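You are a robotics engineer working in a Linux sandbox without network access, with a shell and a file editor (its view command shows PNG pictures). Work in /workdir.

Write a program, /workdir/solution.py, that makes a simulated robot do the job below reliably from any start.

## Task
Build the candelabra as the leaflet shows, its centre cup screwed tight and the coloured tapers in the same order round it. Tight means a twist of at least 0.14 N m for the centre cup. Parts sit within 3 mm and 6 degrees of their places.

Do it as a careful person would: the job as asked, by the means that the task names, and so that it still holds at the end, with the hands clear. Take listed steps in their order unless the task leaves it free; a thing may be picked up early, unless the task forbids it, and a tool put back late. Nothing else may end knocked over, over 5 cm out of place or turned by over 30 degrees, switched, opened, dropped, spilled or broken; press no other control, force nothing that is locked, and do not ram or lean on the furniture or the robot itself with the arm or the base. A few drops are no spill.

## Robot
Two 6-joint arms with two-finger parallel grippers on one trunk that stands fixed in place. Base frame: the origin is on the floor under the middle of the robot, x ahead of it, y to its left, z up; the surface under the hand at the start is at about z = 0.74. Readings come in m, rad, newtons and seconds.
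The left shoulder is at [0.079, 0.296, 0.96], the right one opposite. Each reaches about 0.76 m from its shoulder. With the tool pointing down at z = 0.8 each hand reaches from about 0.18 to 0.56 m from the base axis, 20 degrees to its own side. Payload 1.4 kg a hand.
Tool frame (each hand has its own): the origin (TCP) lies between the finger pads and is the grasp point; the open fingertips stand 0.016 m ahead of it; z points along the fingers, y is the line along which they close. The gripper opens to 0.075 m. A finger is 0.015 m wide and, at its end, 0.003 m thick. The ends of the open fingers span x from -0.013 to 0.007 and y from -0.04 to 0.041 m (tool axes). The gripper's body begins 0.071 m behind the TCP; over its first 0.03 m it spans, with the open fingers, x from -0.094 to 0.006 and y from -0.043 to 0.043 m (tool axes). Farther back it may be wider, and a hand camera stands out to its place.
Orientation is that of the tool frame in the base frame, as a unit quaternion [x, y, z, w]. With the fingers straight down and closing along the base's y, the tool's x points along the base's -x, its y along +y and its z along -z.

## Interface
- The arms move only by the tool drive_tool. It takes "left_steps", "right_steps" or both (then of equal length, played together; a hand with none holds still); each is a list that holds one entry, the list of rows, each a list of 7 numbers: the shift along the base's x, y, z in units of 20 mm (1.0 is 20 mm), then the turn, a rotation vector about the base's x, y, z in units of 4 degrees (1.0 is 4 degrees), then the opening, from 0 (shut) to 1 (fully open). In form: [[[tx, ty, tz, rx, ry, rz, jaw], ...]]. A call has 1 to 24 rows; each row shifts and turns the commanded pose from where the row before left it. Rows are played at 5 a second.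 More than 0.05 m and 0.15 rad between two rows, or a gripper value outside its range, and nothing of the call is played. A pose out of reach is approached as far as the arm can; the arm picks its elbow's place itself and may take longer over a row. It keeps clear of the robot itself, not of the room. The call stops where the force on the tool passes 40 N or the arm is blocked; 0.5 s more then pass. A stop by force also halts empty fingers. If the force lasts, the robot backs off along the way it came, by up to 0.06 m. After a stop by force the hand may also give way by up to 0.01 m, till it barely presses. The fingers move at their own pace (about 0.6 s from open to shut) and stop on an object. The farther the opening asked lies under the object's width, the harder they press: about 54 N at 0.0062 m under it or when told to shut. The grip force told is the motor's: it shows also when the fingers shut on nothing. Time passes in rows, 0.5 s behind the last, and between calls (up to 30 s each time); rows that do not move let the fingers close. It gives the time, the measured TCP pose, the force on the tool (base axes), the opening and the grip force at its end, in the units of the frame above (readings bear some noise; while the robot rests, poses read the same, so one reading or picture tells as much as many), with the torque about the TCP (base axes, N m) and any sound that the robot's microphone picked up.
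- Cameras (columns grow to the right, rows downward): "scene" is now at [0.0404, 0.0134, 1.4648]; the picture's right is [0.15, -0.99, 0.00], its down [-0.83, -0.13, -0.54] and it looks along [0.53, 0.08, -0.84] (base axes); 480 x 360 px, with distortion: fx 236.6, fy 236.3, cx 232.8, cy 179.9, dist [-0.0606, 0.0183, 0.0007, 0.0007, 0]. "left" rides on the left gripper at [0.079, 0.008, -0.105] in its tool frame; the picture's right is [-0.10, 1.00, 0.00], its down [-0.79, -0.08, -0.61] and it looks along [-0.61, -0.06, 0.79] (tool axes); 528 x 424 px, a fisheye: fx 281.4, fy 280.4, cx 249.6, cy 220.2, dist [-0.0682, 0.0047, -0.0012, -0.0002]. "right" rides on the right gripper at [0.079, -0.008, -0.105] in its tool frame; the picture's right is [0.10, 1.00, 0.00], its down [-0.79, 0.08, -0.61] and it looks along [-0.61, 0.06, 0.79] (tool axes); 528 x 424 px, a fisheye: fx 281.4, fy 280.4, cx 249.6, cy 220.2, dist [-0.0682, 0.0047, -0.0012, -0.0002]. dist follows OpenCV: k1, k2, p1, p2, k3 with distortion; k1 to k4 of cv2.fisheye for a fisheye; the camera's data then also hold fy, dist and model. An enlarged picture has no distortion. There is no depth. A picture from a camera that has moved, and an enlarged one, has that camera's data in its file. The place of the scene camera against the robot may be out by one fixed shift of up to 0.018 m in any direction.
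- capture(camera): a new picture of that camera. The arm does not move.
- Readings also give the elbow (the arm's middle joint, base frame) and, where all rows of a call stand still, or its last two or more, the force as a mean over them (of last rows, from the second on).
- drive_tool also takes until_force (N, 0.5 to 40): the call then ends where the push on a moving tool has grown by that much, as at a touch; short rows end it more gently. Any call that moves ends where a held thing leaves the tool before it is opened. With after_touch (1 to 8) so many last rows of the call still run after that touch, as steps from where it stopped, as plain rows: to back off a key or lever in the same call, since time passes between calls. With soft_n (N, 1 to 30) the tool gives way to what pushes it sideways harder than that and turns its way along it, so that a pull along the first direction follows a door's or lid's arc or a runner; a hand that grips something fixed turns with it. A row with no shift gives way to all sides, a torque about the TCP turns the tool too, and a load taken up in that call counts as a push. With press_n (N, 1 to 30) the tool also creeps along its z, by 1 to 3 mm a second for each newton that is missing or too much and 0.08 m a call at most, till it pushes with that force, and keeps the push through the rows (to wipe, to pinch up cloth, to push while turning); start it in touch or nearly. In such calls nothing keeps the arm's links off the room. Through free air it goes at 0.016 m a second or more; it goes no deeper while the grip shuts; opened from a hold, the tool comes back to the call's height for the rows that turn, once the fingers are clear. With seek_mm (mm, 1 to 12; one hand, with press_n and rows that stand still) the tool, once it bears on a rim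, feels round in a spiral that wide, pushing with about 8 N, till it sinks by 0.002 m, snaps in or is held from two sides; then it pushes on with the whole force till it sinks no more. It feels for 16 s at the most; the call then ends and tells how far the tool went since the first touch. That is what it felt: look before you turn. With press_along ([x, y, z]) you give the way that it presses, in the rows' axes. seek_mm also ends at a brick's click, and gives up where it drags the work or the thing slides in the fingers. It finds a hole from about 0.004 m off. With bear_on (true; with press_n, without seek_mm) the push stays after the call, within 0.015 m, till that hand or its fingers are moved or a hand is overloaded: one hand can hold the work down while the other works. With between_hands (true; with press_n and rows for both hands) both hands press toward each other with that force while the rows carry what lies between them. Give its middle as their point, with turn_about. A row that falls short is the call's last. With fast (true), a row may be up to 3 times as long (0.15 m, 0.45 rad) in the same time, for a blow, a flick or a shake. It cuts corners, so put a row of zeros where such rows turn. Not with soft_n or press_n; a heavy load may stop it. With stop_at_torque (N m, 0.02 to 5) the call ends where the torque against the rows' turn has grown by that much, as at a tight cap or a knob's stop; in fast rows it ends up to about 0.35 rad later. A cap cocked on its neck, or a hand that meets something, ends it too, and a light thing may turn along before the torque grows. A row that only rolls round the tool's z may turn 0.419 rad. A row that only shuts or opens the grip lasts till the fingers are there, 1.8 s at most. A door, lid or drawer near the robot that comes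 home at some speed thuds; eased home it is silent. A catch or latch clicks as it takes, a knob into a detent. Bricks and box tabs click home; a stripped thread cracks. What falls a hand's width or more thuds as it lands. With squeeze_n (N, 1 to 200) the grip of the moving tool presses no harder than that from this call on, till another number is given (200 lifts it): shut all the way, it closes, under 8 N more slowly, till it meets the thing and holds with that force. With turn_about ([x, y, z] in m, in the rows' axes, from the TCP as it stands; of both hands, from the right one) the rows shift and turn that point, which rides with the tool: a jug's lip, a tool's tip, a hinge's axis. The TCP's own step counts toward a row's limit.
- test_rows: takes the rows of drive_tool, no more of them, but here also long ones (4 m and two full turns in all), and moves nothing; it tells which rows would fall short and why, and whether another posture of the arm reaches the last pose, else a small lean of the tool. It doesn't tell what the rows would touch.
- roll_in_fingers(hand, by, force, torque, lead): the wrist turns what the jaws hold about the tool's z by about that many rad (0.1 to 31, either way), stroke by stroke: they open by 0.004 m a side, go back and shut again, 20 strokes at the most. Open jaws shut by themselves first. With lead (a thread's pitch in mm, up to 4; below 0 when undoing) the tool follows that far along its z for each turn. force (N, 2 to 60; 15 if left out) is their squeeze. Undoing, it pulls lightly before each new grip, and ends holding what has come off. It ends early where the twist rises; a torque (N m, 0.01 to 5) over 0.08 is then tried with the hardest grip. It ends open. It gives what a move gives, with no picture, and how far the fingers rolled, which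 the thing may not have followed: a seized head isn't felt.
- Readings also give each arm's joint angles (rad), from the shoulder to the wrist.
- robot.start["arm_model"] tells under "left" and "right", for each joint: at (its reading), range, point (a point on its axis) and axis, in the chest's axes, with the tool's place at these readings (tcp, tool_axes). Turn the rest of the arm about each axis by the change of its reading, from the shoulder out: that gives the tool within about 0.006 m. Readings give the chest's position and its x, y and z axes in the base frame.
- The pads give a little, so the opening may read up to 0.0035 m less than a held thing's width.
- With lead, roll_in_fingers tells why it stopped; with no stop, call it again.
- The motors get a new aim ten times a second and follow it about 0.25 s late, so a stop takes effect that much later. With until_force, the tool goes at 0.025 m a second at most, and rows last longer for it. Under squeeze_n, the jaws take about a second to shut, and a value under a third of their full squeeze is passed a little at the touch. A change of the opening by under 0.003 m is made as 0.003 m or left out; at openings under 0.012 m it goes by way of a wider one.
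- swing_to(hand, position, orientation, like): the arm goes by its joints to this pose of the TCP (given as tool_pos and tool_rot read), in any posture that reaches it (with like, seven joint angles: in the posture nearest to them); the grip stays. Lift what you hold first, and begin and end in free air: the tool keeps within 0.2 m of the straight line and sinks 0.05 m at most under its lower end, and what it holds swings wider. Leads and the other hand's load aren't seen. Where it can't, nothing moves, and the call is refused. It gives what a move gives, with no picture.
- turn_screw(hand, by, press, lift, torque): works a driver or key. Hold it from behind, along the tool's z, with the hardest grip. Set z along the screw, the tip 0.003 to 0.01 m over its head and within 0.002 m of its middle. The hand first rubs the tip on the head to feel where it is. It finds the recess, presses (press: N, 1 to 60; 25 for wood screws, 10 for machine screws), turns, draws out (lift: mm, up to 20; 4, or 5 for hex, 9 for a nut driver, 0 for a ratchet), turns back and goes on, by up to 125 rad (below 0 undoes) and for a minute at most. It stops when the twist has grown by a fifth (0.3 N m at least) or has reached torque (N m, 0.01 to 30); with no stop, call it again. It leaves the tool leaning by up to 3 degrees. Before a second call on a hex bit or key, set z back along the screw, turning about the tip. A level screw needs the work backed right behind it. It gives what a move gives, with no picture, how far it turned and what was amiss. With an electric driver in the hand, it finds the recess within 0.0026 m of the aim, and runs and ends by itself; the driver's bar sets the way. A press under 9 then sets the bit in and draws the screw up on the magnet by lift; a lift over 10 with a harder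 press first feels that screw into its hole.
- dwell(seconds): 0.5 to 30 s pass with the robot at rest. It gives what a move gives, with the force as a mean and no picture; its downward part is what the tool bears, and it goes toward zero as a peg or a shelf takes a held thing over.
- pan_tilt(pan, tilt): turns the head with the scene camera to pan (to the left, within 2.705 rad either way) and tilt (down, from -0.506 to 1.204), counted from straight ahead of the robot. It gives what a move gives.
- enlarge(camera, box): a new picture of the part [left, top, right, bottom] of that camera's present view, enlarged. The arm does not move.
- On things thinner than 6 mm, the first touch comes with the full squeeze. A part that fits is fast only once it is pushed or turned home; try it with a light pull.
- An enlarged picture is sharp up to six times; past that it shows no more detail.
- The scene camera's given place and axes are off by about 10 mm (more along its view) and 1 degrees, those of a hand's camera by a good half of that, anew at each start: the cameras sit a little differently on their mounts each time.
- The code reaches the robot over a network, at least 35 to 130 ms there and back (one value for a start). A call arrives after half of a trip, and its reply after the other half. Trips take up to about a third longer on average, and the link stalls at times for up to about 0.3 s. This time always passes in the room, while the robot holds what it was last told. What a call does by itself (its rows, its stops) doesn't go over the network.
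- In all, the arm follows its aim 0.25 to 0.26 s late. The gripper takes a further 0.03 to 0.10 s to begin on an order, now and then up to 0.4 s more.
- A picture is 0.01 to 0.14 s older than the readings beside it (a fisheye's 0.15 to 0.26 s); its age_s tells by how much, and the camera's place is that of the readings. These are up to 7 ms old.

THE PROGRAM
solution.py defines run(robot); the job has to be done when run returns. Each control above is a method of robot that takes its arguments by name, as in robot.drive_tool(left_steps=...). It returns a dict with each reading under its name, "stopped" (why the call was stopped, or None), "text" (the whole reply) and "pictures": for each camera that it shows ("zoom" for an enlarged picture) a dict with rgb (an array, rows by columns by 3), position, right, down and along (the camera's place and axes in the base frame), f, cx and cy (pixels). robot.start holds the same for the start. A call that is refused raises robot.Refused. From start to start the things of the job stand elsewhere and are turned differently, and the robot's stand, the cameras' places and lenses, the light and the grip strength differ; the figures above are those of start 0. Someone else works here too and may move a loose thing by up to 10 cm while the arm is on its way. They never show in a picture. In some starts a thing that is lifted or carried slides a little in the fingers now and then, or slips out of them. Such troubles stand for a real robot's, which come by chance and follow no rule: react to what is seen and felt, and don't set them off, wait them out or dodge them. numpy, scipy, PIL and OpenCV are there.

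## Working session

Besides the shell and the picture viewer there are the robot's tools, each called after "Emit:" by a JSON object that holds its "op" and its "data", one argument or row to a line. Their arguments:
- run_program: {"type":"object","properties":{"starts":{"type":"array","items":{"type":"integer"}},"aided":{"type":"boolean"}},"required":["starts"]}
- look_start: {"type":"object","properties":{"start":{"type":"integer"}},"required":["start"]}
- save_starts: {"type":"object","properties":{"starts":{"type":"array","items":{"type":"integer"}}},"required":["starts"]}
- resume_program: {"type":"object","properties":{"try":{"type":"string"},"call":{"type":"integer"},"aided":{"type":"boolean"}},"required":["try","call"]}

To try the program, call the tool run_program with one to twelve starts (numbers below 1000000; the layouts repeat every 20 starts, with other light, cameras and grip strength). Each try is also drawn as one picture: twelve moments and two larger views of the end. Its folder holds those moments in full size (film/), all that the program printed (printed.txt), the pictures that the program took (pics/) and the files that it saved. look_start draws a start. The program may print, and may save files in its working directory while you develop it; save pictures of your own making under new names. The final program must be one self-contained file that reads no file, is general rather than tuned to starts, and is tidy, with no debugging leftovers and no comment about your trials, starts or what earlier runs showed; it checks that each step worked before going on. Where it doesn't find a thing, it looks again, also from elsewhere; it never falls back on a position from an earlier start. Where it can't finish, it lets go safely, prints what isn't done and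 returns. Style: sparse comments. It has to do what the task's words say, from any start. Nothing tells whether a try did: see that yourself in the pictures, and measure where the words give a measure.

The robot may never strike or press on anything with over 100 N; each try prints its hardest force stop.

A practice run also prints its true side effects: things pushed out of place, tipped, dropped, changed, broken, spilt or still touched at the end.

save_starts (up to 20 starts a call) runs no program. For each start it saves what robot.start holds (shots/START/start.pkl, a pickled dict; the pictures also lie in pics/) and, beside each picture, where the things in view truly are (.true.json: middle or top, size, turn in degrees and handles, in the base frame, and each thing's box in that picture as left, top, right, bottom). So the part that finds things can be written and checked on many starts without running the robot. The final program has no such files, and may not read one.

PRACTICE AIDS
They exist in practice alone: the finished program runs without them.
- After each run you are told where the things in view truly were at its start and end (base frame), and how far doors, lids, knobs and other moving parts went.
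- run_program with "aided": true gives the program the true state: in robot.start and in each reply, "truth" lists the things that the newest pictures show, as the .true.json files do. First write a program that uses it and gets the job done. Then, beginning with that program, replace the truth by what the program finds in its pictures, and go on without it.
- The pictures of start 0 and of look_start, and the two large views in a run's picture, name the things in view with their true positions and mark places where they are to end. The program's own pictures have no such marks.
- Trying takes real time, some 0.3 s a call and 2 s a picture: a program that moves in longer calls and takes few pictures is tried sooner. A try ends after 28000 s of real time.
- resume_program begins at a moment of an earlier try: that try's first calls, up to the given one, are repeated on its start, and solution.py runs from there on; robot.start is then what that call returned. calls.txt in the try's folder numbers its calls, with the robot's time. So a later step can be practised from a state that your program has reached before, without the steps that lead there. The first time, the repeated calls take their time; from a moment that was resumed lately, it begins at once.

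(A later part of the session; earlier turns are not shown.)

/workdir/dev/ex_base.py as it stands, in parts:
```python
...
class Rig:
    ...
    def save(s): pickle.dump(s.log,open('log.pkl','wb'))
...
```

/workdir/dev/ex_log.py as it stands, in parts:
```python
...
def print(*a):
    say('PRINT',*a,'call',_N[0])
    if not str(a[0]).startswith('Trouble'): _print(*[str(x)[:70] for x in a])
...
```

```bash
cd /workdir; cat src/70_survey.py; ls runs/017_start23 runs/017_start23/pics | head -80
```

```text
# ---------------------------------------------------------------- finding things with the scene camera

FLAT = spread(np.array([2, 2, 0.3]), np.array([0.2, 0.2, 1.5]))
STANDING = spread(np.array([2, 2, 1]), np.array([1.5, 1.5, 2]))
LYING = spread(3, 5)


def blobs(mask, least):
    """The pixels of each patch of a mask, largest first."""
    count, labels, stats, _ = cv2.connectedComponentsWithStats(mask.astype(np.uint8))
    order = [i for i in 1 + np.argsort(-stats[1:, 4]) if stats[i, 4] >= least]
    return [np.argwhere(labels == i)[:, ::-1] for i in order]


def opened(mask, size):
    return cv2.morphologyEx(mask.astype(np.uint8), cv2.MORPH_OPEN, np.ones((size, size), np.uint8)) > 0


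def closed(mask, size):
    return cv2.morphologyEx(mask.astype(np.uint8), cv2.MORPH_CLOSE, np.ones((size, size), np.uint8)) > 0


def grown(mask, size):
    return cv2.dilate(mask.astype(np.uint8), np.ones((size, size), np.uint8)) > 0


def filled(mask, pixels):
    """A mask of the convex hull of some pixels."""
    return cv2.fillConvexPoly(np.zeros(mask.shape[:2], np.uint8), cv2.convexHull(pixels.astype(np.int32)), 1) > 0


def silhouette(picture, body, step=1):
    """The top left pixel of a box round a body, and where in the box the body shows."""
    corners = np.clip(picture.project(body.point(body.shape.hull)), -60, (picture.width + 60, picture.height + 60))
    low, high = np.floor(corners.min(0) / step).astype(int), np.ceil(corners.max(0) / step).astype(int)
    grid = np.dstack(np.meshgrid(np.arange(low[0], high[0] + 1), np.arange(low[1], high[1] + 1))) * step
    depth = body.shape.depth(apply(inv(body.T), picture.T[:3, 3]), picture.rays(grid.reshape(-1, 2)) @ body.T[:3, :3])
    return low, np.isfinite(depth).reshape(grid.shape[:2])


def covered(picture, bodies):
    mask = np.zeros((picture.height, picture.width), bool)
    for body in bodies:
        low, shown = silhouette(picture, body)
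        pixels = np.argwhere(shown)[:, ::-1] + low
        mask[tuple(pixels[picture.holds(pixels)].T[::-1])] = True
    return mask


def attitudes(shape):
    """Ways in which a loose part may stand or lie."""
    if shape is ARM:
        return [rot(a * DEG * EX) @ rot(-9 * DEG * math.cos(a * DEG) * EY) for a in range(0, 360, 30)]
    return [np.eye(3)] + [rot((98 if shape is CENTRE_CUP else 90) * DEG * EY)] * (shape is not DISH)


def resting_turns(shape):
    return [rot(a * DEG * UP) @ R for R in attitudes(shape) for a in range(0, 360, 360 if R[2, 2] == 1 else 15)]


def read_order(picture):
    """The colours in the leaflet's view from above, clockwise, or None."""
    rgb = picture.smooth()
    light = rgb.sum(-1)
    paper = opened(light > 0.7 * np.percentile(light, 90), 3)
    drawn = np.ones(light.shape, np.uint8)
    for patch in blobs(paper, 350):
        drawn[tuple(patch.T[::-1])] = 0
    depth = cv2.GaussianBlur(cv2.distanceTransform(drawn, cv2.DIST_L2, 5), (0, 0), 1.5)
    discs = peaks_of(depth, 400, 15)[:, ::-1]
    discs = discs[picture.holds(discs, 8) & (depth[tuple(discs.T[::-1])] > 5)]
    radii = depth[tuple(discs.T[::-1])]
    names = [name for name in WAX if name != "white"]
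    for middle, radius in zip(discs, radii):
        away = np.linalg.norm(discs - middle, axis=1) / (radius + 1e-6)
        cups = discs[(abs(away - 1.55) < 0.35) & (abs(radii - 0.35 * radius) < 0.12 * radius)]
        if len(cups) != 5 or norm(cups.mean(0) - middle) > 0.3 * radius:
            continue
        cups = sorted(cups, key=lambda cup: bearing(cup - middle))
        colours = np.array([cv2.getRectSubPix(rgb, (int(0.22 * radius) + 1,) * 2, cup.astype(float)).mean((0, 1)) for cup in cups])
        hues, wanted = (unit(c - c.mean(1, keepdims=True)) for c in (colours, np.array([WAX[name] for name in names])))
        likeness = hues @ wanted.T
        best = linear_sum_assignment(-likeness)[1]
        if likeness[range(5), best].min() > 0.6:
            return [names[i] for i in best]
    return None


class Survey:
    """Finds things in one picture of the whole work place."""

    def __init__(self, room, picture):
        self.room, self.picture, self.rgb = room, picture, picture.smooth()
        cloth = blobs(opened(greenish(self.rgb), 15), 20000)
        if not cloth:
            raise Failed("the table is not in sight")
        self.outline = cv2.convexHull(cloth[0].astype(np.int32))[:, 0]
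        self.table = filled(self.rgb, self.outline)
        self.found, self.taken = [], np.zeros_like(self.table)

    def add(self, body):
        self.found.append(body)
        self.taken |= covered(self.picture, [body])

    def mask(self, shape):
        """Where the picture has a shape's colour."""
        tint = shape.tint(self.rgb)
        if shape.tint is brass_tint:
            off_boards = ~grown(covered(self.picture, self.room.boards), 5)
            return (tint > np.where(off_boards, 0.25, 0.62)) & self.table
        if shape is DISH:
            return (tint > 0.4) & (self.rgb.sum(-1) < 450) & ~(greenish(self.rgb) & (tint < 0.9)) & self.table
        if shape is TAPERS["white"]:
            return (tint > 0.9) & (self.rgb.min(-1) > 115) & self.table
        return (tint > 0.6) & self.table

    def leaflet(self):
        """Finds the leaflet by its lower edge, and leaves it out of all later searches."""
        paper = (self.rgb.min(-1) > 125) & (self.rgb[..., 1] < 1.1 * self.rgb[..., 0]) & (brass_tint(self.rgb) < 0.05)
        cards = blobs(closed(opened(paper & self.table, 5), 9), 2500)
        if not cards:
            raise Failed("the leaflet is not in sight")
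        corners = cv2.approxPolyDP(cv2.convexHull(cards[0].astype(np.int32)), 3, True)[:, 0]
        sides = [(a, b) for a, b in zip(corners, np.roll(corners, -1, 0)) if b[0] < a[0]]
        right, left = self.picture.on_level(np.array(max(sides, key=lambda side: side[0][0] - side[1][0])), TABLE)
        size = (0, -5, 0), (130, norm(left - right) / MM + 5, 330)
        card = Body("leaflet", Shape().box(*size).slab(*size).done(),
                    pose(rot((bearing(left - right) - 90 * DEG) * UP), right))
        self.table &= ~(grown(filled(self.rgb, cards[0]), 3) & (brass_tint(self.rgb) < 0.7))
        self.table[:int(self.picture.project(card.point([0, 0.15, 0.035]))[1]) - 25] = False
        return card

    def clutter(self):
        """Other things on the table, as boxes to keep clear of."""
        other = self.table & ~greenish(self.rgb) & ~grown(self.taken | covered(self.picture, self.room.boards), 21)
        boxes = []
        for patch in blobs(closed(opened(other, 7), 25), 2500):
            points = self.picture.on_level(patch[::5], TABLE + 10 * MM)[:, :2]
            centre, (a, b), angle = cv2.minAreaRect((points / MM).astype(np.float32))
            size = (-a / 2, -b / 2, 0), (a / 2, b / 2, 40)
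            boxes.append(Body("clutter", Shape().box(*size).slab(*size).done(),
                              pose(rot(angle * DEG * UP), np.r_[np.array(centre) * MM, TABLE])))
        return boxes

    def board(self, shape, patch):
        """The best fit of a board to a patch of pixels."""
        centre, size, angle = cv2.minAreaRect(self.picture.on_level(patch[::7], BOARD)[:, :2].astype(np.float32))
        eye, tried = self.picture.T[:3, 3], []
        scale = np.clip(2.07 * math.sqrt(shape.half.prod() / np.prod(size)), 0.94, 1.06)
        for quarter, nearer in itertools.product(range(4), (1, scale)):
            T = pose(rot((angle + 90 * quarter) * DEG * UP), eye + nearer * ((*centre, TABLE) - eye))
            tried.append(Body("board", shape, T, FLAT))
            fit = Fit([self.picture], tried[-1:], [Tie(tried[-1], spread(20, np.array([1, 1, 4])))])
            fit.seek(self.picture, tried[-1:], 24, 1).refine((3, 1.5), 200)
        return max(tried, key=lambda board: board.match)

    def boards(self):
        """Finds both boards, and by them the height and lean of the camera."""
        brass = brass_tint(self.rgb)
        wood = opened((wood_tint(self.rgb) > 0.3) & (brass > 0.03) & (brass < 0.62) & self.table, 5)
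        patches = [patch[wood[tuple(patch.T[::-1])]] for patch in blobs(opened(self.table & ~greenish(self.rgb), 31), 9000)]
        patches = sorted((patch for patch in patches if len(patch) > 4000), key=len)[-2:]
        if len(patches) < 2:
            raise Failed("the boards are not in sight")
        pairs = [[self.board(shape, patch) for shape, patch in zip((RACK, TRAY), order)] for order in (patches, patches[::-1])]
        boards = max(pairs, key=lambda pair: pair[0].match + pair[1].match)
        head, level = self.room.head, spread(np.array([30, 30, 0.1]), np.array([0.02, 0.02, 4]))
        ties = [Tie(b, level, T=levelled(b.T, TABLE)) for b in boards]
        Fit([self.picture], boards, ties + [Tie(head, spread(np.array([6, 6, 14]), 1))]).refine((3, 3, 2, 1.2, 1))
        if min(b.match for b in boards) < 0.35:
            raise Failed("the boards are not in sight")
        for board in boards:
            board.seat = levelled(board.T, TABLE)
        self.room.boards = boards
        self.room.edge = self.picture.on_level(self.outline, TABLE)[:, :2].astype(np.float32)

    def share(self, body, mask):
        """How much of a body's free outline has its colour."""
        shown = covered(self.picture, [body]) & ~self.taken
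        return (shown & mask).sum() / (shown.sum() + 30)

    def fit(self, body, doubt):
        return Fit([self.picture], [body], [Tie(body, doubt)], self.found + self.room.boards)

    def racked_arms(self):
        rack, mask = self.room.boards[0], self.mask(ARM)
        for k in range(-2, 3):
            seat = pose(rot(90 * DEG * UP) @ rot(3 * DEG * EY), (52 * MM * k, -20.6 * MM, 29.9 * MM))
            arm = Body("arm", ARM, rack.T @ seat, spread(1, 2), rack, seat)
            self.fit(arm, spread(np.array([1, 1, 0.5]), 1.5)).refine((3, 2, 1))
            if arm.match > 0.45 and self.share(arm, mask) > 0.6:
                self.add(arm)

    def stood_tapers(self):
        tray = self.room.boards[1]
        for x, y in itertools.product((54.3, 114.3), (-68, 0, 68)):
            seat = pose(None, np.array([x, y, 8]) * MM)
            tapers = [Body(name, TAPERS[name], tray.T @ seat, spread(1, 2), tray, seat) for name in WAX if not self.named(name)]
            shares = [self.share(taper, self.mask(taper.shape)) for taper in tapers]
            if tapers and max(shares) > 0.35:
                taper = tapers[int(np.argmax(shares))]
                self.fit(taper, spread(np.array([0.7, 0.7, 0.3]), 1.5)).refine((3, 2, 1))
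                if taper.match > 0.35:
                    self.add(taper)

    def named(self, name):
        return [body for body in self.found if body.name == name]

    def lay(self, body):
        """Slides a body along the line of sight till it rests on the ground."""
        if body.shape is DISH:
            body.T = turned_about(body.T, body.middle(), self.room.lean_at(body.p) @ body.T[:3, :3].T)
        ray = unit(body.middle() - self.picture.T[:3, 3])
        points = body.point(body.shape.hull)
        body.T = shifted(body.T, ray * (points[:, 2] - self.room.ground(points, -3 * MM)).min() / -ray[2])
        higher = np.array([shifted(body.T, -by * MM * ray) for by in range(0, 40, 4)])
        gaps = self.room.gaps(higher, [body.shape.hull], self.room.boards + self.named("foot"), 0.0)[0]
        body.T = higher[np.argmax(gaps > -4 * MM)]

    def guesses(self, name, shape, turns, patch, worth):
        """Bodies whose outlines cover most of the colour near a patch, and their twins with the same outline."""
        centre = self.picture.on_level(patch.mean(0), BOARD + 10 * MM)
        low, high = patch.min(0) // 2, patch.max(0) // 2
        guesses = []
        for R in turns:
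            body = Body(name, shape, pose(R, centre - R @ shape.middle))
            self.lay(body)
            corner, shown = silhouette(self.picture, body, 2)
            size = np.array(shown.shape[::-1])
            start, end = np.minimum(low, high - size) - 6, np.maximum(high, low + size) + 6
            window = worth[start[1] + 400:end[1] + 400, start[0] + 400:end[0] + 400]
            _, score, _, at = cv2.minMaxLoc(cv2.matchTemplate(window, shown.astype(np.float32), cv2.TM_CCORR))
            pixel = self.picture.project(body.middle()) + 2 * (start + at - corner)
            body.T = shifted(body.T, self.picture.on_level(pixel, body.middle()[2]) - body.middle())
            guesses.append((score, body))
        guesses.sort(key=lambda guess: -guess[0])
        best = [body for score, body in guesses[:5] if score > 0.75 * guesses[0][0] and score > 40]
        ray = unit(centre - self.picture.T[:3, 3])
        twins = [(np.eye(3) - 2 * np.outer(ray, ray)) @ b.T[:3, :3] @ np.diag([1, -1, 1]) @ b.T[:3, :3].T for b in best]
        return best + [Body(name, shape, turned_about(b.T, b.middle(), R)) for b, R in zip(best, twins) if shape is not DISH]

    def hunt(self, wanted):
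        """Finds loose parts of one colour; wanted maps each name to its shape and number."""
        mask, passed = self.mask(next(iter(wanted.values()))[0]), np.zeros_like(self.table)
        while True:
            missing = [(name, shape) for name, (shape, count) in wanted.items() if len(self.named(name)) < count]
            left = mask & ~grown(self.taken, 5) & ~passed
            patches = blobs(closed(opened(left, 3), 7), 220)
            if not missing or not patches:
                return
            worth = np.pad(np.where(self.taken, 0, np.where(left, 1, -0.6))[::2, ::2].astype(np.float32), 400)
            results = [(0.0, None)]
            for name, shape in missing:
                for body in self.guesses(name, shape, resting_turns(shape), patches[0], worth):
                    for widths in ((4, 2.5, 1.5, 1), (4, 2.5, 1.5, 1), (1.5, 1)):
                        self.lay(body)
                        doubt = FLAT * 2 if shape is DISH else spread(1, 3) * widths[0]
                        fit = self.fit(body, doubt).refine(widths, 220 if widths[0] > 2 else 2000)
                    share = self.share(body, mask)
                    if body.match > 0.4 and share > 0.55:
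                        results.append(((body.match - 0.35) * fit.sought[body] * share, body))
            body = max(results, key=lambda result: result[0])[1]
            if body:
                body.doubt = STANDING if tilt_of(body.T) < 2 * DEG else LYING
                self.add(body)
            else:
                passed[tuple(patches[0].T[::-1])] = True

    def candelabra(self, foot, members):
        """Finds the foot with what was built on it, and keeps the members that are still there."""
        mask = closed((brass_tint(self.rgb) > 0.3) & self.table & ~covered(self.picture, self.room.boards), 11)
        hubs = [self.picture.on_level(patch.mean(0), TABLE + 0.07) - 0.07 * UP for patch in blobs(opened(mask, 15), 1200)[:4]]
        yaws = range(0, 360, 18) if members else range(0, 72, 24)
        starts = [foot.T] * bool(members) + [pose(rot(yaw * DEG * UP) @ foot.T[:3, :3], hub) for yaw in yaws for hub in hubs]
        seats = [inv(body.on.T) @ body.T for body in members]
        results = []
        for start in starts:
            foot.T = levelled(start, TABLE)
            for body, seat in zip(members, seats):
                body.T = body.on.T @ seat
            ties = [Tie(foot, FLAT * (8, 8, 1, 1, 1, 8))] + [Tie(body, spread(0.2, 0.4), body.on) for body in members]
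            fit = Fit([self.picture], [foot] + members, ties, self.room.boards)
            fit.seek(self.picture, fit.shown, 24, 1).refine((3, 1.5, 1), 200)
            results.append((fit.match, fit.poses()))
            if members and fit.match > 0.58:
                break
        match, poses = max(results, key=lambda result: result[0], default=(0, None))
        if match < 0.45:
            raise Failed("the foot is not in sight")
        fit.restore(poses)
        foot.seat, foot.doubt = levelled(foot.T, TABLE), FLAT
        self.add(foot)
        for body in members:
            hidden = covered(self.picture, [b for b in [foot] + members if b.shape.tint is not body.shape.tint])
            shown = covered(self.picture, [body]) & ~hidden
            if body.on in self.found and (self.mask(body.shape) & shown).sum() > 0.25 * (shown.sum() - 150):
                self.add(body)
runs/017_start23:
calls.txt
film
film.png
log.txt
looks.pkl
m0014.png
m0023.png
o0015.jpg
o0023.jpg
pics
printed.txt
solution.py

runs/017_start23/pics:
000_left.json
000_left.png
000_right.json
000_right.png
000_scene.json
000_scene.png
002_zoom.json
002_zoom.png
004_zoom.json
004_zoom.png
009_scene.json
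009_scene.png
010_zoom.json
010_zoom.png
011_zoom.json
011_zoom.png
012_zoom.json
012_zoom.png
013_zoom.json
013_zoom.png
014_zoom.json
014_zoom.png
015_zoom.json
015_zoom.png
016_zoom.json
016_zoom.png
019_scene.json
019_scene.png
020_zoom.json
020_zoom.png
021_zoom.json
021_zoom.png
022_zoom.json
022_zoom.png
023_zoom.json
023_zoom.png
024_zoom.json
024_zoom.png
025_zoom.json
025_zoom.png
028_zoom.json
028_zoom.png
032_zoom.json
032_zoom.png
039_zoom.json
039_zoom.png
```

```bash
cd /workdir; python3 - <<'E'
from PIL import Image
ims=[Image.open(f'runs/017_start23/pics/{n}_zoom.png').convert('RGB') for n in ('028','032','039')]+[Image.open('runs/017_start23/m0023.png').convert('RGB')]
print([i.size for i in ims])
W=700
ims=[i.resize((W,int(i.height*W/i.width))) for i in ims]
H=max(i.height for i in ims)
o=Image.new('RGB',(2*W,2*H))
for k,i in enumerate(ims): o.paste(i,((k%2)*W,(k//2)*H))
o.save('tmp/a.png')
E
cat src/60_room.py; cat dev/ex_log.py
```

```text
[(528, 528), (528, 528), (528, 528), (1266, 604)]
# ---------------------------------------------------------------- the room

def solid_distance(points, half, radius):
    flat = np.abs(points[..., :2]) - half[:2]
    side = np.hypot(*np.moveaxis(np.maximum(flat, 0), -1, 0)) + np.minimum(flat.max(-1), 0) - radius
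    end = np.abs(points[..., 2]) - half[2]
    return np.hypot(np.maximum(side, 0), np.maximum(end, 0)) + np.minimum(np.maximum(side, end), 0)


class Room:
    """What stands on the table, and the scene camera."""

    WORK = np.array(list(itertools.product((0.19, 0.5, 0.84), (-0.56, 0.0, 0.66), (TABLE,))))

    def __init__(self, link):
        self.link = link
        self.boards, self.parts, self.fixtures, self.edge = [], [], [], None
        self.head, self.view = Body("head", None, Picture.stated_pose(link.readings["pictures"]["scene"])), None
        self.stated, self.gaze = self.head.T.copy(), None
        trunk = Shape().box((-200, -380, 0), (135, 380, 1050)).slab((-200, -380, 0), (135, 380, 1050)).done()
        self.trunk = Body("trunk", trunk, np.eye(4))

    def framed(self, data):
        return Picture(data, self.head, inv(self.stated) @ Picture.stated_pose(data))

    def turn_head(self, pan, tilt):
        if (pan, tilt) == self.gaze:
            return
        self.link.call("pan_tilt", pan=pan, tilt=tilt)
        data = self.link.call("capture", camera="scene")["pictures"]["scene"]
        self.head.T = self.head.T @ inv(self.stated) @ Picture.stated_pose(data)
        self.stated = Picture.stated_pose(data)
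        self.view, self.gaze = self.framed(data), (pan, tilt)
        self.link.gains["scene"] = colour_gain(data["rgb"])

    def picture(self, points):
        return self.framed(self.link.close_up("scene", self.view, points, 6, 1 / 6.5, 1))

    def mosaic(self, f=760.0):
        """One sharp picture of the whole work place, put together from enlarged ones."""
        view = self.view
        whole = np.array([view.width, view.height], float)
        pixels = np.clip(view.project(self.WORK), 0, whole)
        low, high, size = pixels.min(0), pixels.max(0), whole * view.f[0] / f * 1.05
        counts = np.ceil((high - low) / size * 1.03).astype(int)
        corners = itertools.product(*[np.linspace(a, b - s, n) for a, b, s, n in zip(low, high, size, counts)])
        tiles = [self.link.enlarge("scene", np.r_[corner, corner + size]) for corner in corners]
        spans = np.array([(np.array([(0, 0), t["rgb"].shape[1::-1]]) - (t["cx"], t["cy"])) * f / t["f"] for t in tiles])
        grid = spans.reshape(*counts, 2, 2)
        origin = np.array([grid[0, :, 0, 0].max(), grid[:, 0, 0, 1].max()]) + 2
        shape = int(grid[-1, :, 1, 0].min() - origin[0]) - 2, int(grid[:, -1, 1, 1].min() - origin[1]) - 2
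        total = np.zeros(shape[::-1] + (4,), np.float32)
        for tile, span in zip(tiles, spans):
            inside = np.pad(np.ones(np.array(tile["rgb"].shape[:2]) - 2, np.uint8), 1)
            weight = cv2.distanceTransform(inside, cv2.DIST_L1, 3)[..., None]
            M = np.c_[np.eye(2) * f / tile["f"], span[0] - origin]
            total += cv2.warpAffine(np.dstack([tile["rgb"] * weight, weight]), M, shape)
        rgb = total[..., :3] / np.maximum(total[..., 3:], 0.1)
        return self.framed({**tiles[0], "rgb": rgb.round().astype(np.uint8), "f": f, "cx": -origin[0], "cy": -origin[1]})

    def assembly(self, body):
        """A body and all that sits on it, each after its bearer."""
        return [body] + [part for other in self.parts if other.on is body for part in self.assembly(other)]

    def move(self, body, T):
        body.T = T
        for part in self.assembly(body)[1:]:
            part.T = part.on.T @ part.seat

    def ground(self, points, margin=0.0):
        """The height of the table or the board under each point."""
        height = np.full(points.shape[:-1], TABLE)
        for board in self.boards:
            inside = (np.abs(apply(inv(board.T), points)[..., :2]) < board.shape.half + margin).all(-1)
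            height[inside] = BOARD
        return height

    def lean_at(self, point):
        """How a dish leans that has its middle there: beside a board it rests on the board's edge."""
        for board in self.boards:
            local = apply(inv(board.T), point)[:2]
            out = board.T[:3, :2] @ (local - np.clip(local, -board.shape.half, board.shape.half))
            if 0.5 * MM < norm(out) < 24 * MM:
                return rot(np.cross(UP, unit(out)) * math.asin((BOARD - TABLE) / (norm(out) + 26 * MM)))
        return np.eye(3)

    def inside(self, point):
        """How far a point is from the table's edge, inward."""
        return cv2.pointPolygonTest(self.edge, (float(point[0]), float(point[1])), True)

    def gaps(self, poses, groups, bodies, most=30 * MM):
        """For points that ride on each pose: the least gap to the bodies, and that to the ground."""
        poses = np.asarray(poses).reshape(-1, 4, 4)
        solids = [(inv(body.T @ T), half, radius) for body in bodies for T, half, radius in body.shape.solids]
        things, ground = np.full(len(poses), most), np.full(len(poses), most)
        for group in groups:
            middle = (group.min(0) + group.max(0)) / 2
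            size = np.linalg.norm(group - middle, axis=1).max()
            centres = poses[:, :3, :3] @ middle + poses[:, :3, 3]
            low = np.flatnonzero(centres[:, 2] - size < BOARD + most)
            points = group @ poses[low, :3, :3].transpose(0, 2, 1) + poses[low, None, :3, 3]
            ground[low] = np.minimum(ground[low], (points[..., 2] - self.ground(points, 2 * MM)).min(1))
            for T, half, radius in solids:
                near = np.flatnonzero(solid_distance(apply(T, centres), half, radius) - size < things)
                if len(near):
                    local = T @ poses[near]
                    points = group @ local[:, :3, :3].transpose(0, 2, 1) + local[:, None, :3, 3]
                    things[near] = np.minimum(things[near], solid_distance(points, half, radius).min(1))
        return things, ground
import pickle, time, traceback, os
_LOG=open('log.txt','w'); _N=[0]; _POSES=[]; _CALLS=[]; _SENDS=[]; _T0=time.time()
def say(*a): _LOG.write(' '.join(str(x) for x in a)+chr(10)); _LOG.flush()
def _f(v,n=1): return '['+' '.join('%.*f'%(n,x) for x in np.ravel(v))+']'
_call=Link.call
def _logged_call(self,name,**k):
    _N[0]+=1
    r=_call(self,name,**k); _CALLS.append((name,k,{**r,'pictures':{c:{a:b for a,b in d.items() if a!='rgb'} for c,d in r.get('pictures',{}).items()}}))
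    if name not in ('enlarge',):
        side='right' if 'right_steps' in k or k.get('hand')=='right' else 'left'
        say('   #%d %s t=%.1f %s n=%s F=%s w=%.1f %s'%(_N[0],name,r.get('t',0),side[0],len(k.get(side+'_steps',[[]])[0]),_f(r.get(side+'_contact_force',[])),1e3*r.get(side+'_gripper_width',0),r.get('stopped') or ''), [l for l in r['text'].split(chr(10)) if 'sound' in l or 'reach' in l] if 'sound' in r['text'] or 'out of reach' in r['text'] else '')
    return r
Link.call=_logged_call
def _draw(fit,name):
    ims=[]
    for pic in fit.pictures:
        im=np.ascontiguousarray(pic.rgb[...,::-1]).copy()
        for e in fit.edges:
            if e.picture is pic:
                for p,w in zip(e.view()[0],e.linear(1.0)[1]):
                    cv2.circle(im,(int(p[0]*16),int(p[1]*16)),10,(255,0,255) if w>.5 else (255,60,0),-1,cv2.LINE_AA,4)
        cv2.putText(im,name,(4,16),0,.5,(0,0,255),1); ims.append(im)
    H=max(i.shape[0] for i in ims); cv2.imwrite('o%s.jpg'%name.split()[0],np.hstack([np.pad(i,((0,H-i.shape[0]),(0,0),(0,0))) for i in ims]),[1,88])
_look=Worker.look; _grade=Fit.grade; _LAST=[None]
def _g(self): _grade(self); _LAST[0]=self
Fit.grade=_g
_restore=Fit.restore
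def _logged_look(self,target,*a,**k):
    h=self.hand; T0=h.T.copy(); rel0=inv(h.T)@target.T; seat0=h.held.seat.copy() if h.held else None; t=time.process_time()
    state=[(b.name,b.T.copy(),b.doubt,None if not b.on else (self.room.boards+self.room.parts+[h.body]).index(b.on) if b.on in self.room.boards+self.room.parts+[h.body] else -2,None if b.seat is None else b.seat.copy()) for b in self.room.boards+self.room.parts]
    rec=dict(state=state,side=h.side,q=h.q.copy(),error=h.error.copy(),doubt=h.doubt.copy(),mount=h.view.mount,width=h.width,target=(self.room.boards+self.room.parts).index(target),args=(a,k),call=_N[0]+1,lag=h.lag.copy(),T0=T0,held=h.held and h.held.name)
    ok=False
    try:
        r=_look(self,target,*a,**k); ok=True; return r
    finally:
        fit=_LAST[0]; d=between(rel0,inv(h.T)@target.T); rec.update(ok=ok,T=h.T.copy()); _POSES.append(rec)
        rec['cam']=_CALLS[rec['call']-1][2]['pictures'].get('zoom',{}); rec['gain']=h.link.gains[h.side]; rec['gain2']=h.link.gains['scene']; rec['above']=_POSES2.get(_N[0])
        s='LOOK #%d %s %s moved %s %s'%(rec['call'],'ok' if ok else 'LOST',target.name,_f(d[:3]/MM),_f(d[3:]/DEG))
        if h.held: d=between(seat0,h.held.seat); s+=' held %s %s'%(_f(d[:3]/MM),_f(d[3:]/DEG))
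        say(s,' '.join('%s%.2f/%d'%(b.name[:2],b.match,fit.sought[b]) for b in fit.shown[:5]),'%.1fs'%(time.process_time()-t))
        if not ok or len(_POSES)%3==0: _draw(fit,'%04d %s'%(rec['call'],target.name))
Worker.look=_logged_look
def _wrap(cls,name,show=None):
    f=getattr(cls,name)
    def g(self,*a,**k):
        if not show: say('>>',name,*[getattr(x,'name','') for x in a],'call',_N[0])
        r=f(self,*a,**k)
        if show: say('  ',name,show(self,r,*a))
        return r
    setattr(cls,name,g)
for _n in ('take','mount','slide_foot','screw','lay_down'): _wrap(Worker,_n)
_wrap(Worker,'mount',lambda s,r,p:'RESULT %s %s %s'%(p.name,'ok' if p.part else 'CROOKED',_f(between(p.part.on.T@p.part.seat,p.part.T)/np.repeat([MM,DEG],3)) if p.part else ''))
_wrap(Worker,'twist',lambda s,r,foot,a,*k:'%.0f z %.2f yaw %.1f tq %.2f'%(a/DEG,(s.hand.held.p[2]-foot.p[2])/MM,bearing(foot.T[:3,0])/DEG,s.hand.reading('torque')[2]))
_wrap(Job,'next_move',lambda s,r,*a:'none' if not r else '%s %s at %s tilt %.0f lean %.0f -> %s'%(r[0].hand.side,r[1].name,_f(r[1].p,3),tilt_of(r[1].T)/DEG,180-tilt_of(r[2])/DEG,_f(r[3].T[:3,3],3)))
_mosaic=Room.mosaic; _MOS=[]
def _m(self,*a):
    p=_mosaic(self,*a); _MOS.append(p); cv2.imwrite('m%04d.png'%_N[0],p.rgb[...,::-1]); _SURVEYS.append(dict(call=_N[0],f=p.f,centre=p.centre,mount=p.mount,head=self.head.T.copy(),parts=[(b.name,b.T.copy(),b.on and b.on.name) for b in self.parts])); return p
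Room.mosaic=_m; _SURVEYS=[]
_survey=Job.survey
def _s(self,g):
    t=time.process_time(); _survey(self,g); pic=_MOS[-1]; fit=Fit([pic],self.room.parts,[],self.room.boards); fit.trace()
    for e in fit.edges: e.search(3)
    _draw(fit,'%04d survey'%_N[0]); _SURVEYS[-1]['found']=[(b.name,b.T.copy(),b.on and b.on.name) for b in self.room.parts]
    say('SURVEY call %d found %d members %d foot %s %.0f  %.0fs'%(_N[0],len(self.room.parts),len(self.members()),_f(self.foot.p,3),bearing(self.foot.T[:3,0])/DEG,time.process_time()-t),[p.name for p in self.tapers])
Job.survey=_s
_print=print
def print(*a):
    say('PRINT',*a,'call',_N[0])
    if not str(a[0]).startswith('Trouble'): _print(*[str(x)[:70] for x in a])
def _off(self,r,place,spin,*a):
    part=self.hand.held; g=place.T@spin; tip=KINDS[part.name].tip
    return 'to %.1f: %s %s'%(np.ravel(a[0])[-1]/MM,_f((apply(inv(g),part.point(tip))-tip)/MM),_f(log_rot(g[:3,:3].T@part.T[:3,:3])/DEG))+(' R' if len(a)>2 and a[2] else ' C' if len(a)>2 else '')
_wrap(Worker,'lower',_off); _wrap(Worker,'wiggle',_off)
_above=Worker.from_above
def _ab(self,fit,pic,wanted):
    h=self.hand; rel=lambda:apply(inv(wanted[0].T),wanted[-1].point(KINDS[wanted[-1].name].tip)); p0=rel(); r=_above(self,fit,pic,wanted)
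    _POSES2[_N[0]]=dict(head=self.room.head.T.copy(),mount=pic.mount,f=pic.f,centre=pic.centre)
    say('   above',r is not fit,_f((rel()-p0)/MM),' '.join('%s%.2f/%d'%(e.body.name[:2],e.linear(1.0)[1].mean(),len(e.local)) for e in r.edges if e.picture is pic and e.body in wanted)); return r
Worker.from_above=_ab; _POSES2={}
_wrap(Worker,'scan',lambda s,r,*a:str(r)); _wrap(Hand,'ease_off')
_wrap(Planner,'route',lambda s,r,*a:'%d nodes'%len(r))
_send=Hand.send
def _logged_send(self,aims,*a,**k):
    rec=dict(side=self.side,q0=self.q.copy(),lag0=self.lag.copy(),aims=np.array(aims),call=_N[0]+1,held=self.held and self.held.name); _SENDS.append(rec)
    try: return _send(self,aims,*a,**k)
    finally: rec.update(q1=self.q.copy())
Hand.send=_logged_send
_run=run
def run(robot):
    try: _run(robot)
    except Exception: say(traceback.format_exc()); _print(traceback.format_exc()[-200:])
    pickle.dump(dict(surveys=_SURVEYS,looks=_POSES,calls=_CALLS,sends=_SENDS,start={k:v for k,v in robot.start.items() if k!='truth'}),open('looks.pkl','wb')); say('real',time.time()-_T0)
```

View /workdir/tmp/a.png

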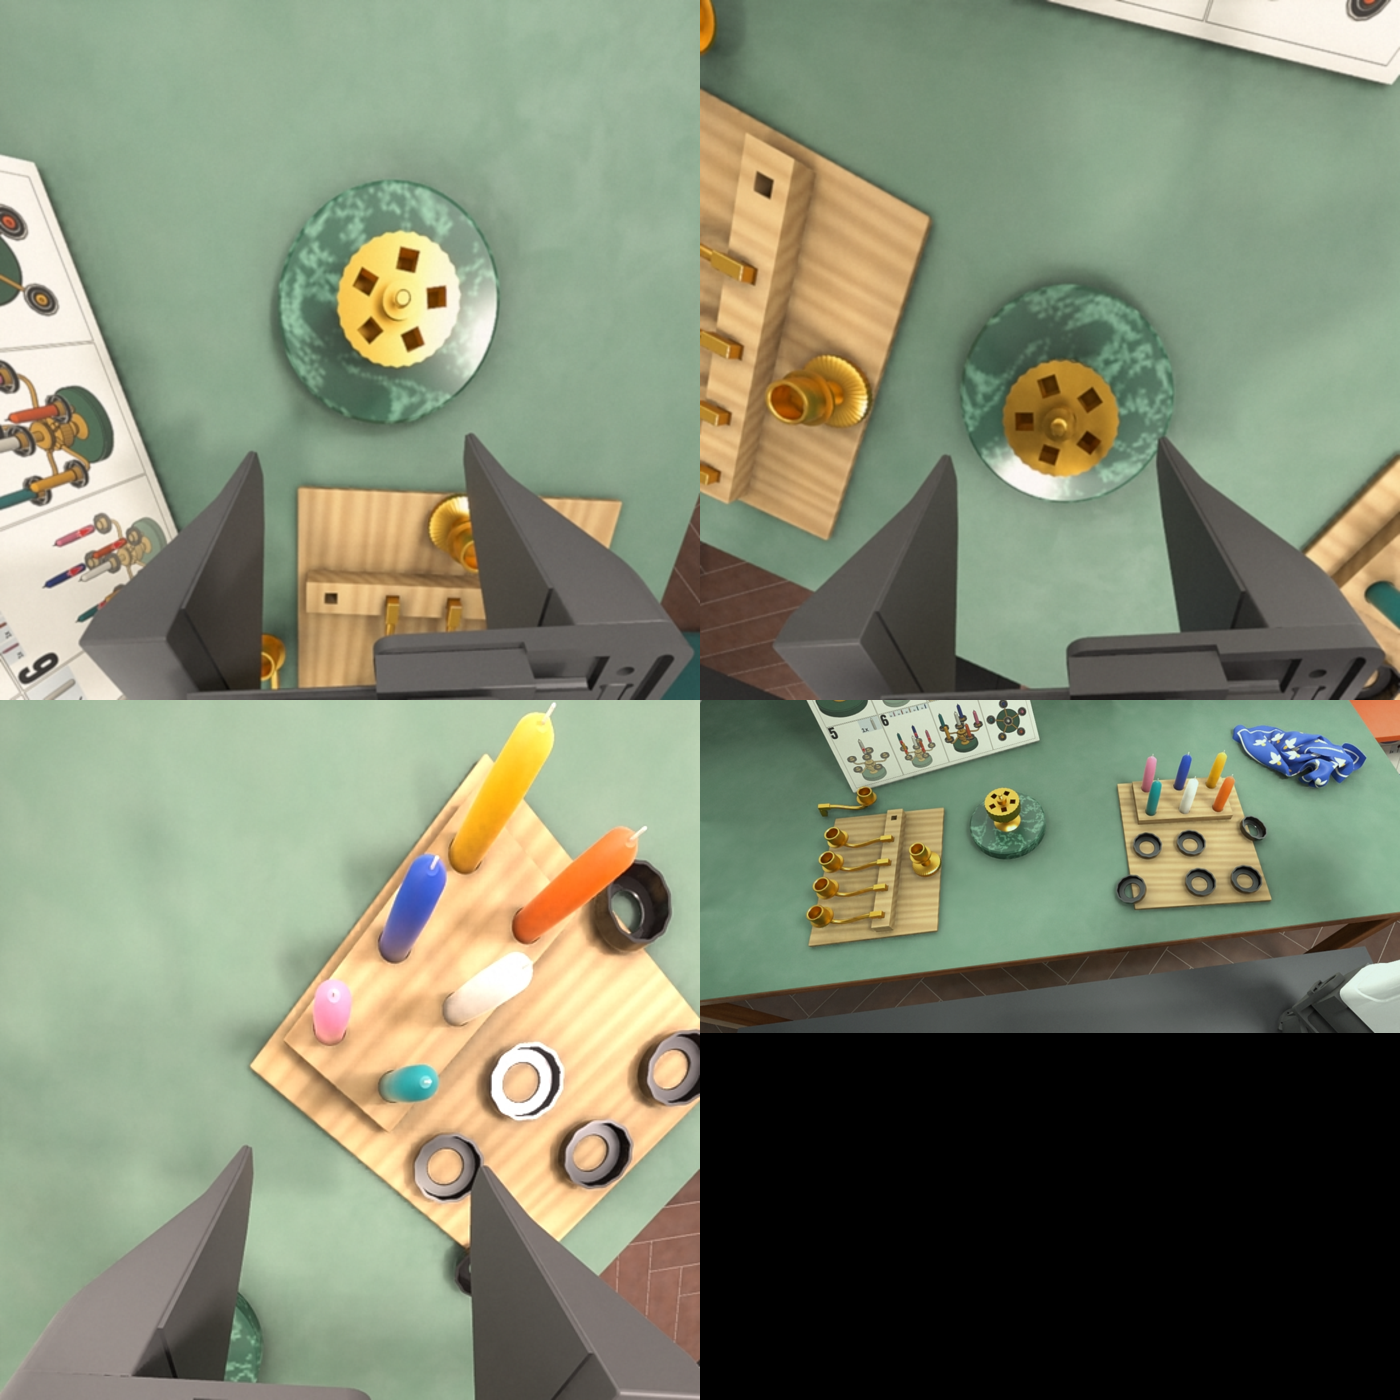

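```bash
cd /workdir; cat src/30_fit.py; cat dev/ed.py
```

```text
# ---------------------------------------------------------------- fitting shapes to pictures

def brass_tint(rgb):
    r, g, b = rgb[..., 0], rgb[..., 1], rgb[..., 2]
    return np.clip(5.0 * ((0.5 * r + 0.5 * np.minimum(g, r) - b) / (r + g + b + 45) - 0.06), 0, 1.3)


def black_tint(rgb):
    high, low = rgb.max(-1), rgb.min(-1)
    return np.clip(1.35 - (high - low) / 28 - np.maximum(high - 170, 0) / 90, 0, 1)


def wood_tint(rgb):
    return np.clip(0.4 + 6 * (rgb[..., 0] - rgb[..., 1]) / (rgb.sum(-1) + 45), 0, 1)


def wax_tint(colour):
    wanted = (np.array(colour, np.float32) + 5) / (sum(colour) + 15)

    def tint(rgb):
        share = (rgb + 5) / (rgb.sum(-1, keepdims=True) + 15)
        return np.clip(1.15 - 5 * np.linalg.norm(share - wanted, axis=-1), 0, 1)
    return tint


def greenish(rgb):
    r, g, b = rgb[..., 0], rgb[..., 1], rgb[..., 2]
    return (g > 1.03 * r) & (g > 1.05 * b) & (r < 1.2 * b)


def colour_gain(rgb):
    """What makes the green of the table the same for each camera."""
    green = rgb[greenish(cv2.blur(rgb, (5, 5))) & (rgb[..., 1] > 60)]
    return np.array([112, 145, 119]) / np.median(green, axis=0) if len(green) > 2000 else np.ones(3)


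def darkness(rgb):
    return -0.55 * np.log(rgb.sum(-1) + 60)


def slopes_of(picture, tint):
    """Where a tint rises in a picture, at half size, as vectors of length under one."""
    if tint not in picture.layers:
        small = cv2.resize(picture.rgb, None, fx=0.5, fy=0.5, interpolation=cv2.INTER_AREA)
        level = cv2.GaussianBlur(tint(small.astype(np.float32)).astype(np.float32), (0, 0), 1.3)
        field = np.dstack(np.gradient(level)[::-1])
        field /= np.linalg.norm(field, axis=-1, keepdims=True) + 0.035
        field[[0, -1]] = field[:, [0, -1]] = 0
        picture.layers[tint] = field
    return picture.layers[tint]


def peaks_of(score, count, apart):
    top = np.argwhere(score >= cv2.dilate(score, np.ones((apart, apart), np.uint8)))
    return top[np.argsort(-score[tuple(top.T)])[:count]]


class Tie:
    """What is believed of a body's pose, on its own or relative to another body."""

    def __init__(self, body, spread, on=None, T=None):
        self.body, self.on = body, on
        self.T = T if T is not None else body.T.copy() if on is None else inv(on.T) @ body.T
        spread = np.asarray(spread, float)
        self.weight = np.diag(spread ** -2.0) if spread.ndim == 1 else np.linalg.inv(spread)

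    def linear(self):
        """The error in the believed pose's axes, and how it grows with each body's nudge."""
        believed = self.T if self.on is None else self.on.T @ self.T
        back = np.kron(np.eye(2), believed[:3, :3].T)
        slopes = {self.body: back}
        if self.on is not None:
            lever = np.eye(6)
            lever[:3, 3:] = -skew(self.body.p - self.on.p)
            slopes[self.on] = -back @ lever
        return back @ between(believed, self.body.T), slopes


def spread(shift, turn):
    """Standard deviations along and about x, y and z, from mm and degrees."""
    return np.r_[np.ones(3) * shift * MM, np.ones(3) * turn * DEG]


class Edges:
    """The edges of one body that a picture should show."""

    def __init__(self, picture, body, others, most=420):
        self.picture, self.body = picture, body
        eye = picture.T[:3, 3]
        rows = body.shape.edges(apply(inv(body.T), eye))
        self.local, self.tangent, self.kind = rows[:, :3], rows[:, 3:6], rows[:, 6]
        self.side = np.zeros(len(rows))
        pixels, normals, seen_from = self.view()
        self.keep(picture.holds(pixels, 4) & (seen_from[:, 2] > 0.03))
        self.keep(np.arange(len(self.local)) % (len(self.local) // (3 * most) + 1) == 0)
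        pixels, normals, seen_from = self.view()
        distance = np.linalg.norm(seen_from, axis=1)
        close = np.maximum(0.35 * MM * picture.f[0] / distance, 0.5)[:, None]
        probes = pixels + normals * np.array([-close, close, -close - 2.2, close + 2.2])
        rays = picture.rays(probes.reshape(-1, 2))
        bodies = [body] + [b for b in others if b is not body]
        depths = np.array([b.shape.depth(apply(inv(b.T), eye), rays @ b.T[:3, :3]) for b in bodies])
        depths = depths.reshape(len(bodies), 4, -1)
        first = depths.min(0)
        owner = np.where(np.isfinite(first), depths.argmin(0), -1)
        covered = (owner[2:] > 0) & (first[2:] < distance - 3 * MM)
        visible = (first[:2].max(0) > distance - 1.5 * MM) & ~covered.any(0)
        own = owner == 0
        border = (own[0] != own[1]) & (own[0] == own[2]) & (own[1] == own[3])
        alike = np.array([b.shape.tint is body.shape.tint for b in bodies] + [False])
        against_other = ~alike[np.where(own[2], owner[3], owner[2])]
        self.side = np.where(border & against_other & (self.kind != FAINT), np.where(own[0], -1.0, 1.0), 0.0)
        step = np.abs(np.minimum(first[0], 9) - np.minimum(first[1], 9)) > 8 * MM
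        inner = own[2] & own[3] & ((self.kind != OUTLINE) | step)
        self.keep(visible & (border | inner | (self.kind == FAINT)))
        self.keep(np.arange(len(self.local)) % (len(self.local) // most + 1) == 0)
        self.offsets = self.strengths = None

    def keep(self, which):
        self.local, self.tangent = self.local[which], self.tangent[which]
        self.kind, self.side = self.kind[which], self.side[which]

    def view(self):
        to_camera = inv(self.picture.T) @ self.body.T
        c = apply(to_camera, self.local)
        pixels = self.picture.to_pixels(c)
        along = unit(self.picture.to_pixels(c + 1e-4 * self.tangent @ to_camera[:3, :3].T) - pixels)
        return pixels, np.c_[along[:, 1], -along[:, 0]], c

    def response(self, reach):
        """How much each step across each edge looks like that edge."""
        pixels, normals, _ = self.view()
        steps = np.arange(-reach - 4, reach + 5)
        lines = pixels[:, None] + steps[:, None] * normals[:, None]
        along = np.c_[-normals[:, 1], normals[:, 0]][:, None]
        strips = [sample(self.picture.smooth(), lines + k * along) for k in (-1.2, 1.2)]
        colour = (strips[0] + strips[1]) / 2
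        return pixels, normals, self.likeness(colour, self.picture.holds(lines[:, 3:-3], 1))

    def likeness(self, colour, inside):
        change = np.linalg.norm(colour[:, 4:-2] - colour[:, 2:-4], axis=-1)
        strength = change / (change + 22)
        tint = self.body.shape.tint(colour)
        rise = (tint[:, 6:] + tint[:, 5:-1] - tint[:, 1:-5] - tint[:, :-6]) / 2
        even, least = (0.65, 0.45) if self.body.shape.matt else (0.35, 0.06)
        fitting = np.where(self.side[:, None] == 0, 0.6, np.clip(even + 2.2 * self.side[:, None] * rise, least, 1))
        light = colour.sum(-1)
        darkens = (light[:, 1:-5] - light[:, 5:-1]) / (light[:, 1:-5] + light[:, 5:-1] + 30)
        fitting = np.where(self.kind[:, None] == HOLE, np.clip(0.2 + 3.5 * darkens, 0.03, 1.2), fitting)
        return change, strength * fitting * inside

    def search(self, reach):
        """Keeps the three likeliest places of each edge."""
        self.pixels, self.normals, (change, score) = self.response(reach)
        before, at, after = change[:, :-2], change[:, 1:-1], change[:, 2:]
        peaks = np.where((at >= before) & (at > after), score[:, 1:-1], 0)
        fine = np.clip((before - after) / (2 * np.minimum(before - 2 * at + after, -1e-6)), -0.5, 0.5)
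        places = np.arange(-reach, reach + 1) + fine
        best = np.argsort(-peaks * np.exp(-0.5 * (places / reach) ** 2), axis=1)[:, :3]
        self.offsets = np.take_along_axis(places, best, 1)
        self.strengths = np.take_along_axis(peaks, best, 1)

    def votes(self, shifts):
        """How well the edges fit the picture under each shift, given in double pixels."""
        pixels, normals, _ = self.view()
        total = np.zeros(shifts.shape[:-1], np.float32)
        cues = [(self.body.shape.tint, self.side), (darkness, 1.0 * (self.kind == HOLE))]
        for tint, sign in cues + [(darkness, 0.7 * self.side), (darkness, -0.7 * self.side)] * self.body.shape.matt:
            used = np.flatnonzero(sign)[::len(sign) // 130 + 1]
            if len(used):
                field = slopes_of(self.picture, tint)
                at = np.rint((pixels[used] - 0.5) / 2).astype(int)[:, None, None] + shifts
                met = field[np.clip(at[..., 1], 0, len(field) - 1), np.clip(at[..., 0], 0, field.shape[1] - 1)]
                way = (normals[used] * sign[used, None]).astype(np.float32)[:, None, None]
                total += (np.maximum((met * way).sum(-1), 0) ** 2).sum(0) * (len(sign) // 130 + 1)
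        return total

    def linear(self, width):
        """Residuals in pixels, their weights, and how they follow a shift of each point."""
        pixels, _, c = self.view()
        gaps = self.offsets - ((pixels - self.pixels) * self.normals).sum(1, keepdims=True)
        odds = self.strengths ** 2 * np.exp(-0.5 * (gaps / width) ** 2)
        total = odds.sum(1) + 1e-12
        weight = total / (total + 0.06)
        nf = self.normals * self.picture.f
        slope = np.c_[nf, -(nf * c[:, :2]).sum(1) / c[:, 2]] / c[:, 2:]
        return (odds * gaps).sum(1) / total, weight, slope @ self.picture.T[:3, :3].T


class Fit:
    """Moves the tied bodies till their edges lie on those in the pictures."""

    def __init__(self, pictures, shown, ties, hiding=()):
        self.pictures, self.shown, self.ties = pictures, list(shown), ties
        self.others = self.shown + [b for b in hiding if b not in self.shown]
        self.free = list(dict.fromkeys(tie.body for tie in ties))
        self.slot = {b: slice(6 * i, 6 * i + 6) for i, b in enumerate(self.free)}
        self.edges, self.covariance, self.strain = [], None, 0.0

    def trace(self, most=420):
        pairs = [(p, b) for p in self.pictures for b in self.shown if in_sight(p, b)]
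        edges = [Edges(p, b, [o for o in self.others if in_sight(p, o)], most) for p, b in pairs]
        self.edges = [e for e in edges if len(e.local) > 3]

    def rows(self, picture, seen, points, slope):
        J = np.zeros((len(slope), 6 * len(self.free)))
        for body, sign in ((seen, 1), (picture.carrier, -1)):
            if body in self.slot:
                J[:, self.slot[body]] += sign * np.c_[slope, np.cross(points - body.p, slope)]
        return J

    def normal_equations(self, width, noise):
        size = 6 * len(self.free)
        H, g, self.strain = np.zeros((size, size)), np.zeros(size), 0.0
        for tie in self.ties:
            error, slopes = tie.linear()
            J = np.zeros((6, size))
            for body, slope in slopes.items():
                if body in self.slot:
                    J[:, self.slot[body]] = slope
            H += J.T @ tie.weight @ J
            g -= J.T @ tie.weight @ error
            self.strain += error @ tie.weight @ error
        for edges in self.edges:
            gaps, weight, slope = edges.linear(width)
            J = self.rows(edges.picture, edges.body, edges.body.point(edges.local), slope)
            weight = weight / (1.3 * noise ** 2 + (0.25 * MM) ** 2 * (slope ** 2).sum(1))
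            # A whole outline may show a little wider or narrower than it is.
            outward = weight * edges.side
            swell = J.T @ outward
            loose = outward @ edges.side + 1 / (0.04 + (0.08 * MM) ** 2 * (slope ** 2).sum(1).mean())
            H += J.T @ (J * weight[:, None]) - np.outer(swell, swell) / loose
            g += J.T @ (weight * gaps) - swell * (outward @ gaps) / loose
        return H, g

    def descend(self, width, noise):
        for _ in range(3):
            H, g = self.normal_equations(width, noise)
            step = np.linalg.solve(H, g)
            for body in self.free:
                body.T = nudged(body.T, step[self.slot[body]])
        self.covariance = np.linalg.inv(H)

    def refine(self, widths=(5, 3, 1.8, 1.1, 0.8), most=420):
        for i, width in enumerate(widths):
            if i % 2 == 0:
                self.trace(most)
            for edges in self.edges:
                edges.search(int(2.2 * width + 2))
            self.descend(width, width)
        self.grade()
        return self

    def poses(self):
        return [b.T.copy() for b in self.free]

    def restore(self, poses):
        for body, T in zip(self.free, poses):
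            body.T = T.copy()

    def merit(self):
        return self.match - 0.002 * self.strain

    def slack(self, picture, body, point):
        """How many pixels a point of a body may be off, going by the ties alone."""
        self.edges = []
        slope = picture.T[:3, :2].T * picture.f[0] / norm(point - picture.T[:3, 3])
        J = self.rows(picture, body, point, slope)
        return math.sqrt(np.diag(J @ np.linalg.solve(self.normal_equations(1, 1)[0], J.T)).max())

    def seek(self, picture, group, reach, tries=3):
        """Looks for a group of bodies up to reach pixels from where they are believed to be."""
        self.trace(260)
        wanted = [e for e in self.edges if e.picture is picture and e.body in group]
        if not wanted:
            return self
        steps = np.arange(-int(reach / 2), int(reach / 2) + 1)
        shifts = np.dstack(np.meshgrid(steps, steps))
        score = sum(e.votes(shifts) for e in wanted) * np.exp(-0.9 * (shifts ** 2).sum(-1) / reach ** 2)
        peaks = peaks_of(score.astype(np.float32), tries, 7)
        moves = [2.0 * shifts[tuple(k)] for k in peaks if score[tuple(k)] >= 0.72 * score[tuple(peaks[0])]]
        start, results = self.poses(), []
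        steady = [e for e in self.edges if e.body not in group and e.body.match > 0.55]
        for move in moves + [np.zeros(2)] * all(norm(move) > 5 for move in moves):
            self.restore(start)
            self.edges = wanted + steady
            for edges in self.edges:
                edges.pixels, edges.normals, _ = edges.view()
                edges.offsets = edges.normals @ move[:, None] * (edges in wanted)
                edges.strengths = np.full(edges.offsets.shape, 1.0)
            self.descend(reach, 8)
            self.refine((5, 3, 1.6), 200)
            results.append((self.merit(), self.poses()))
        self.restore(max(results, key=lambda r: r[0])[1])
        return self

    def ransack(self, body, poses, reach, tries=5):
        """Tries a body in many poses, and seeks it from those whose outline promises most."""
        picture, promises, results = self.pictures[0], [], []
        steps = np.arange(-int(reach / 2), int(reach / 2) + 1)
        for body.T in poses:
            self.trace(130)
            votes = [e.votes(np.dstack(np.meshgrid(steps, steps))).max() / (len(e.local) + 20) for e in self.edges]
            promises.append(sum(votes))
        for i in np.argsort(promises)[-tries:]:
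            body.T = poses[i]
            self.seek(picture, [body], reach, 1).refine((2, 1.2), 200)
            results.append((self.merit(), self.match, body.T))
        _, body.match, body.T = max(results, key=lambda result: result[0])

    def grade(self):
        """Gives each body the share of its edges that were found in place."""
        self.found, self.sought = dict.fromkeys(self.shown, 0.0), dict.fromkeys(self.shown, 0)
        for edges in self.edges:
            self.found[edges.body] += edges.linear(1.0)[1].sum()
            self.sought[edges.body] += len(edges.local)
        for body in self.shown:
            body.match = self.found[body] / (self.sought[body] + 5)
        self.match = sum(self.found.values()) / (sum(self.sought.values()) + 5)


def in_sight(picture, body):
    c = apply(inv(picture.T), body.middle())
    if c[2] < 0.02:
        return c[2] > -body.shape.radius and norm(c) < 2 * body.shape.radius
    size = 1.3 * picture.f[0] * body.shape.radius * norm(c) / c[2] ** 2
    return bool(picture.holds(picture.to_pixels(c), -size))
def sub(f,a,b,n=1):
    s=open(f).read(); assert a in s,(f,a); open(f,'w').write(s.replace(a,b) if n==0 else s.replace(a,b,n))
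def cut(f,a,b,new):
    s=open(f).read(); i=s.index(a); j=s.index(b,i) if b else len(s); open(f,'w').write(s[:i]+new+s[j:])
G,SH,F,PA,H,R,S,P,W,J=['/workdir/src/'+n+'.py' for n in '10_geom 20_shape 30_fit 40_parts 50_hand 60_room 70_survey 80_plan 85_work 90_job'.split()]
X='/workdir/dev/ex_log.py'
```

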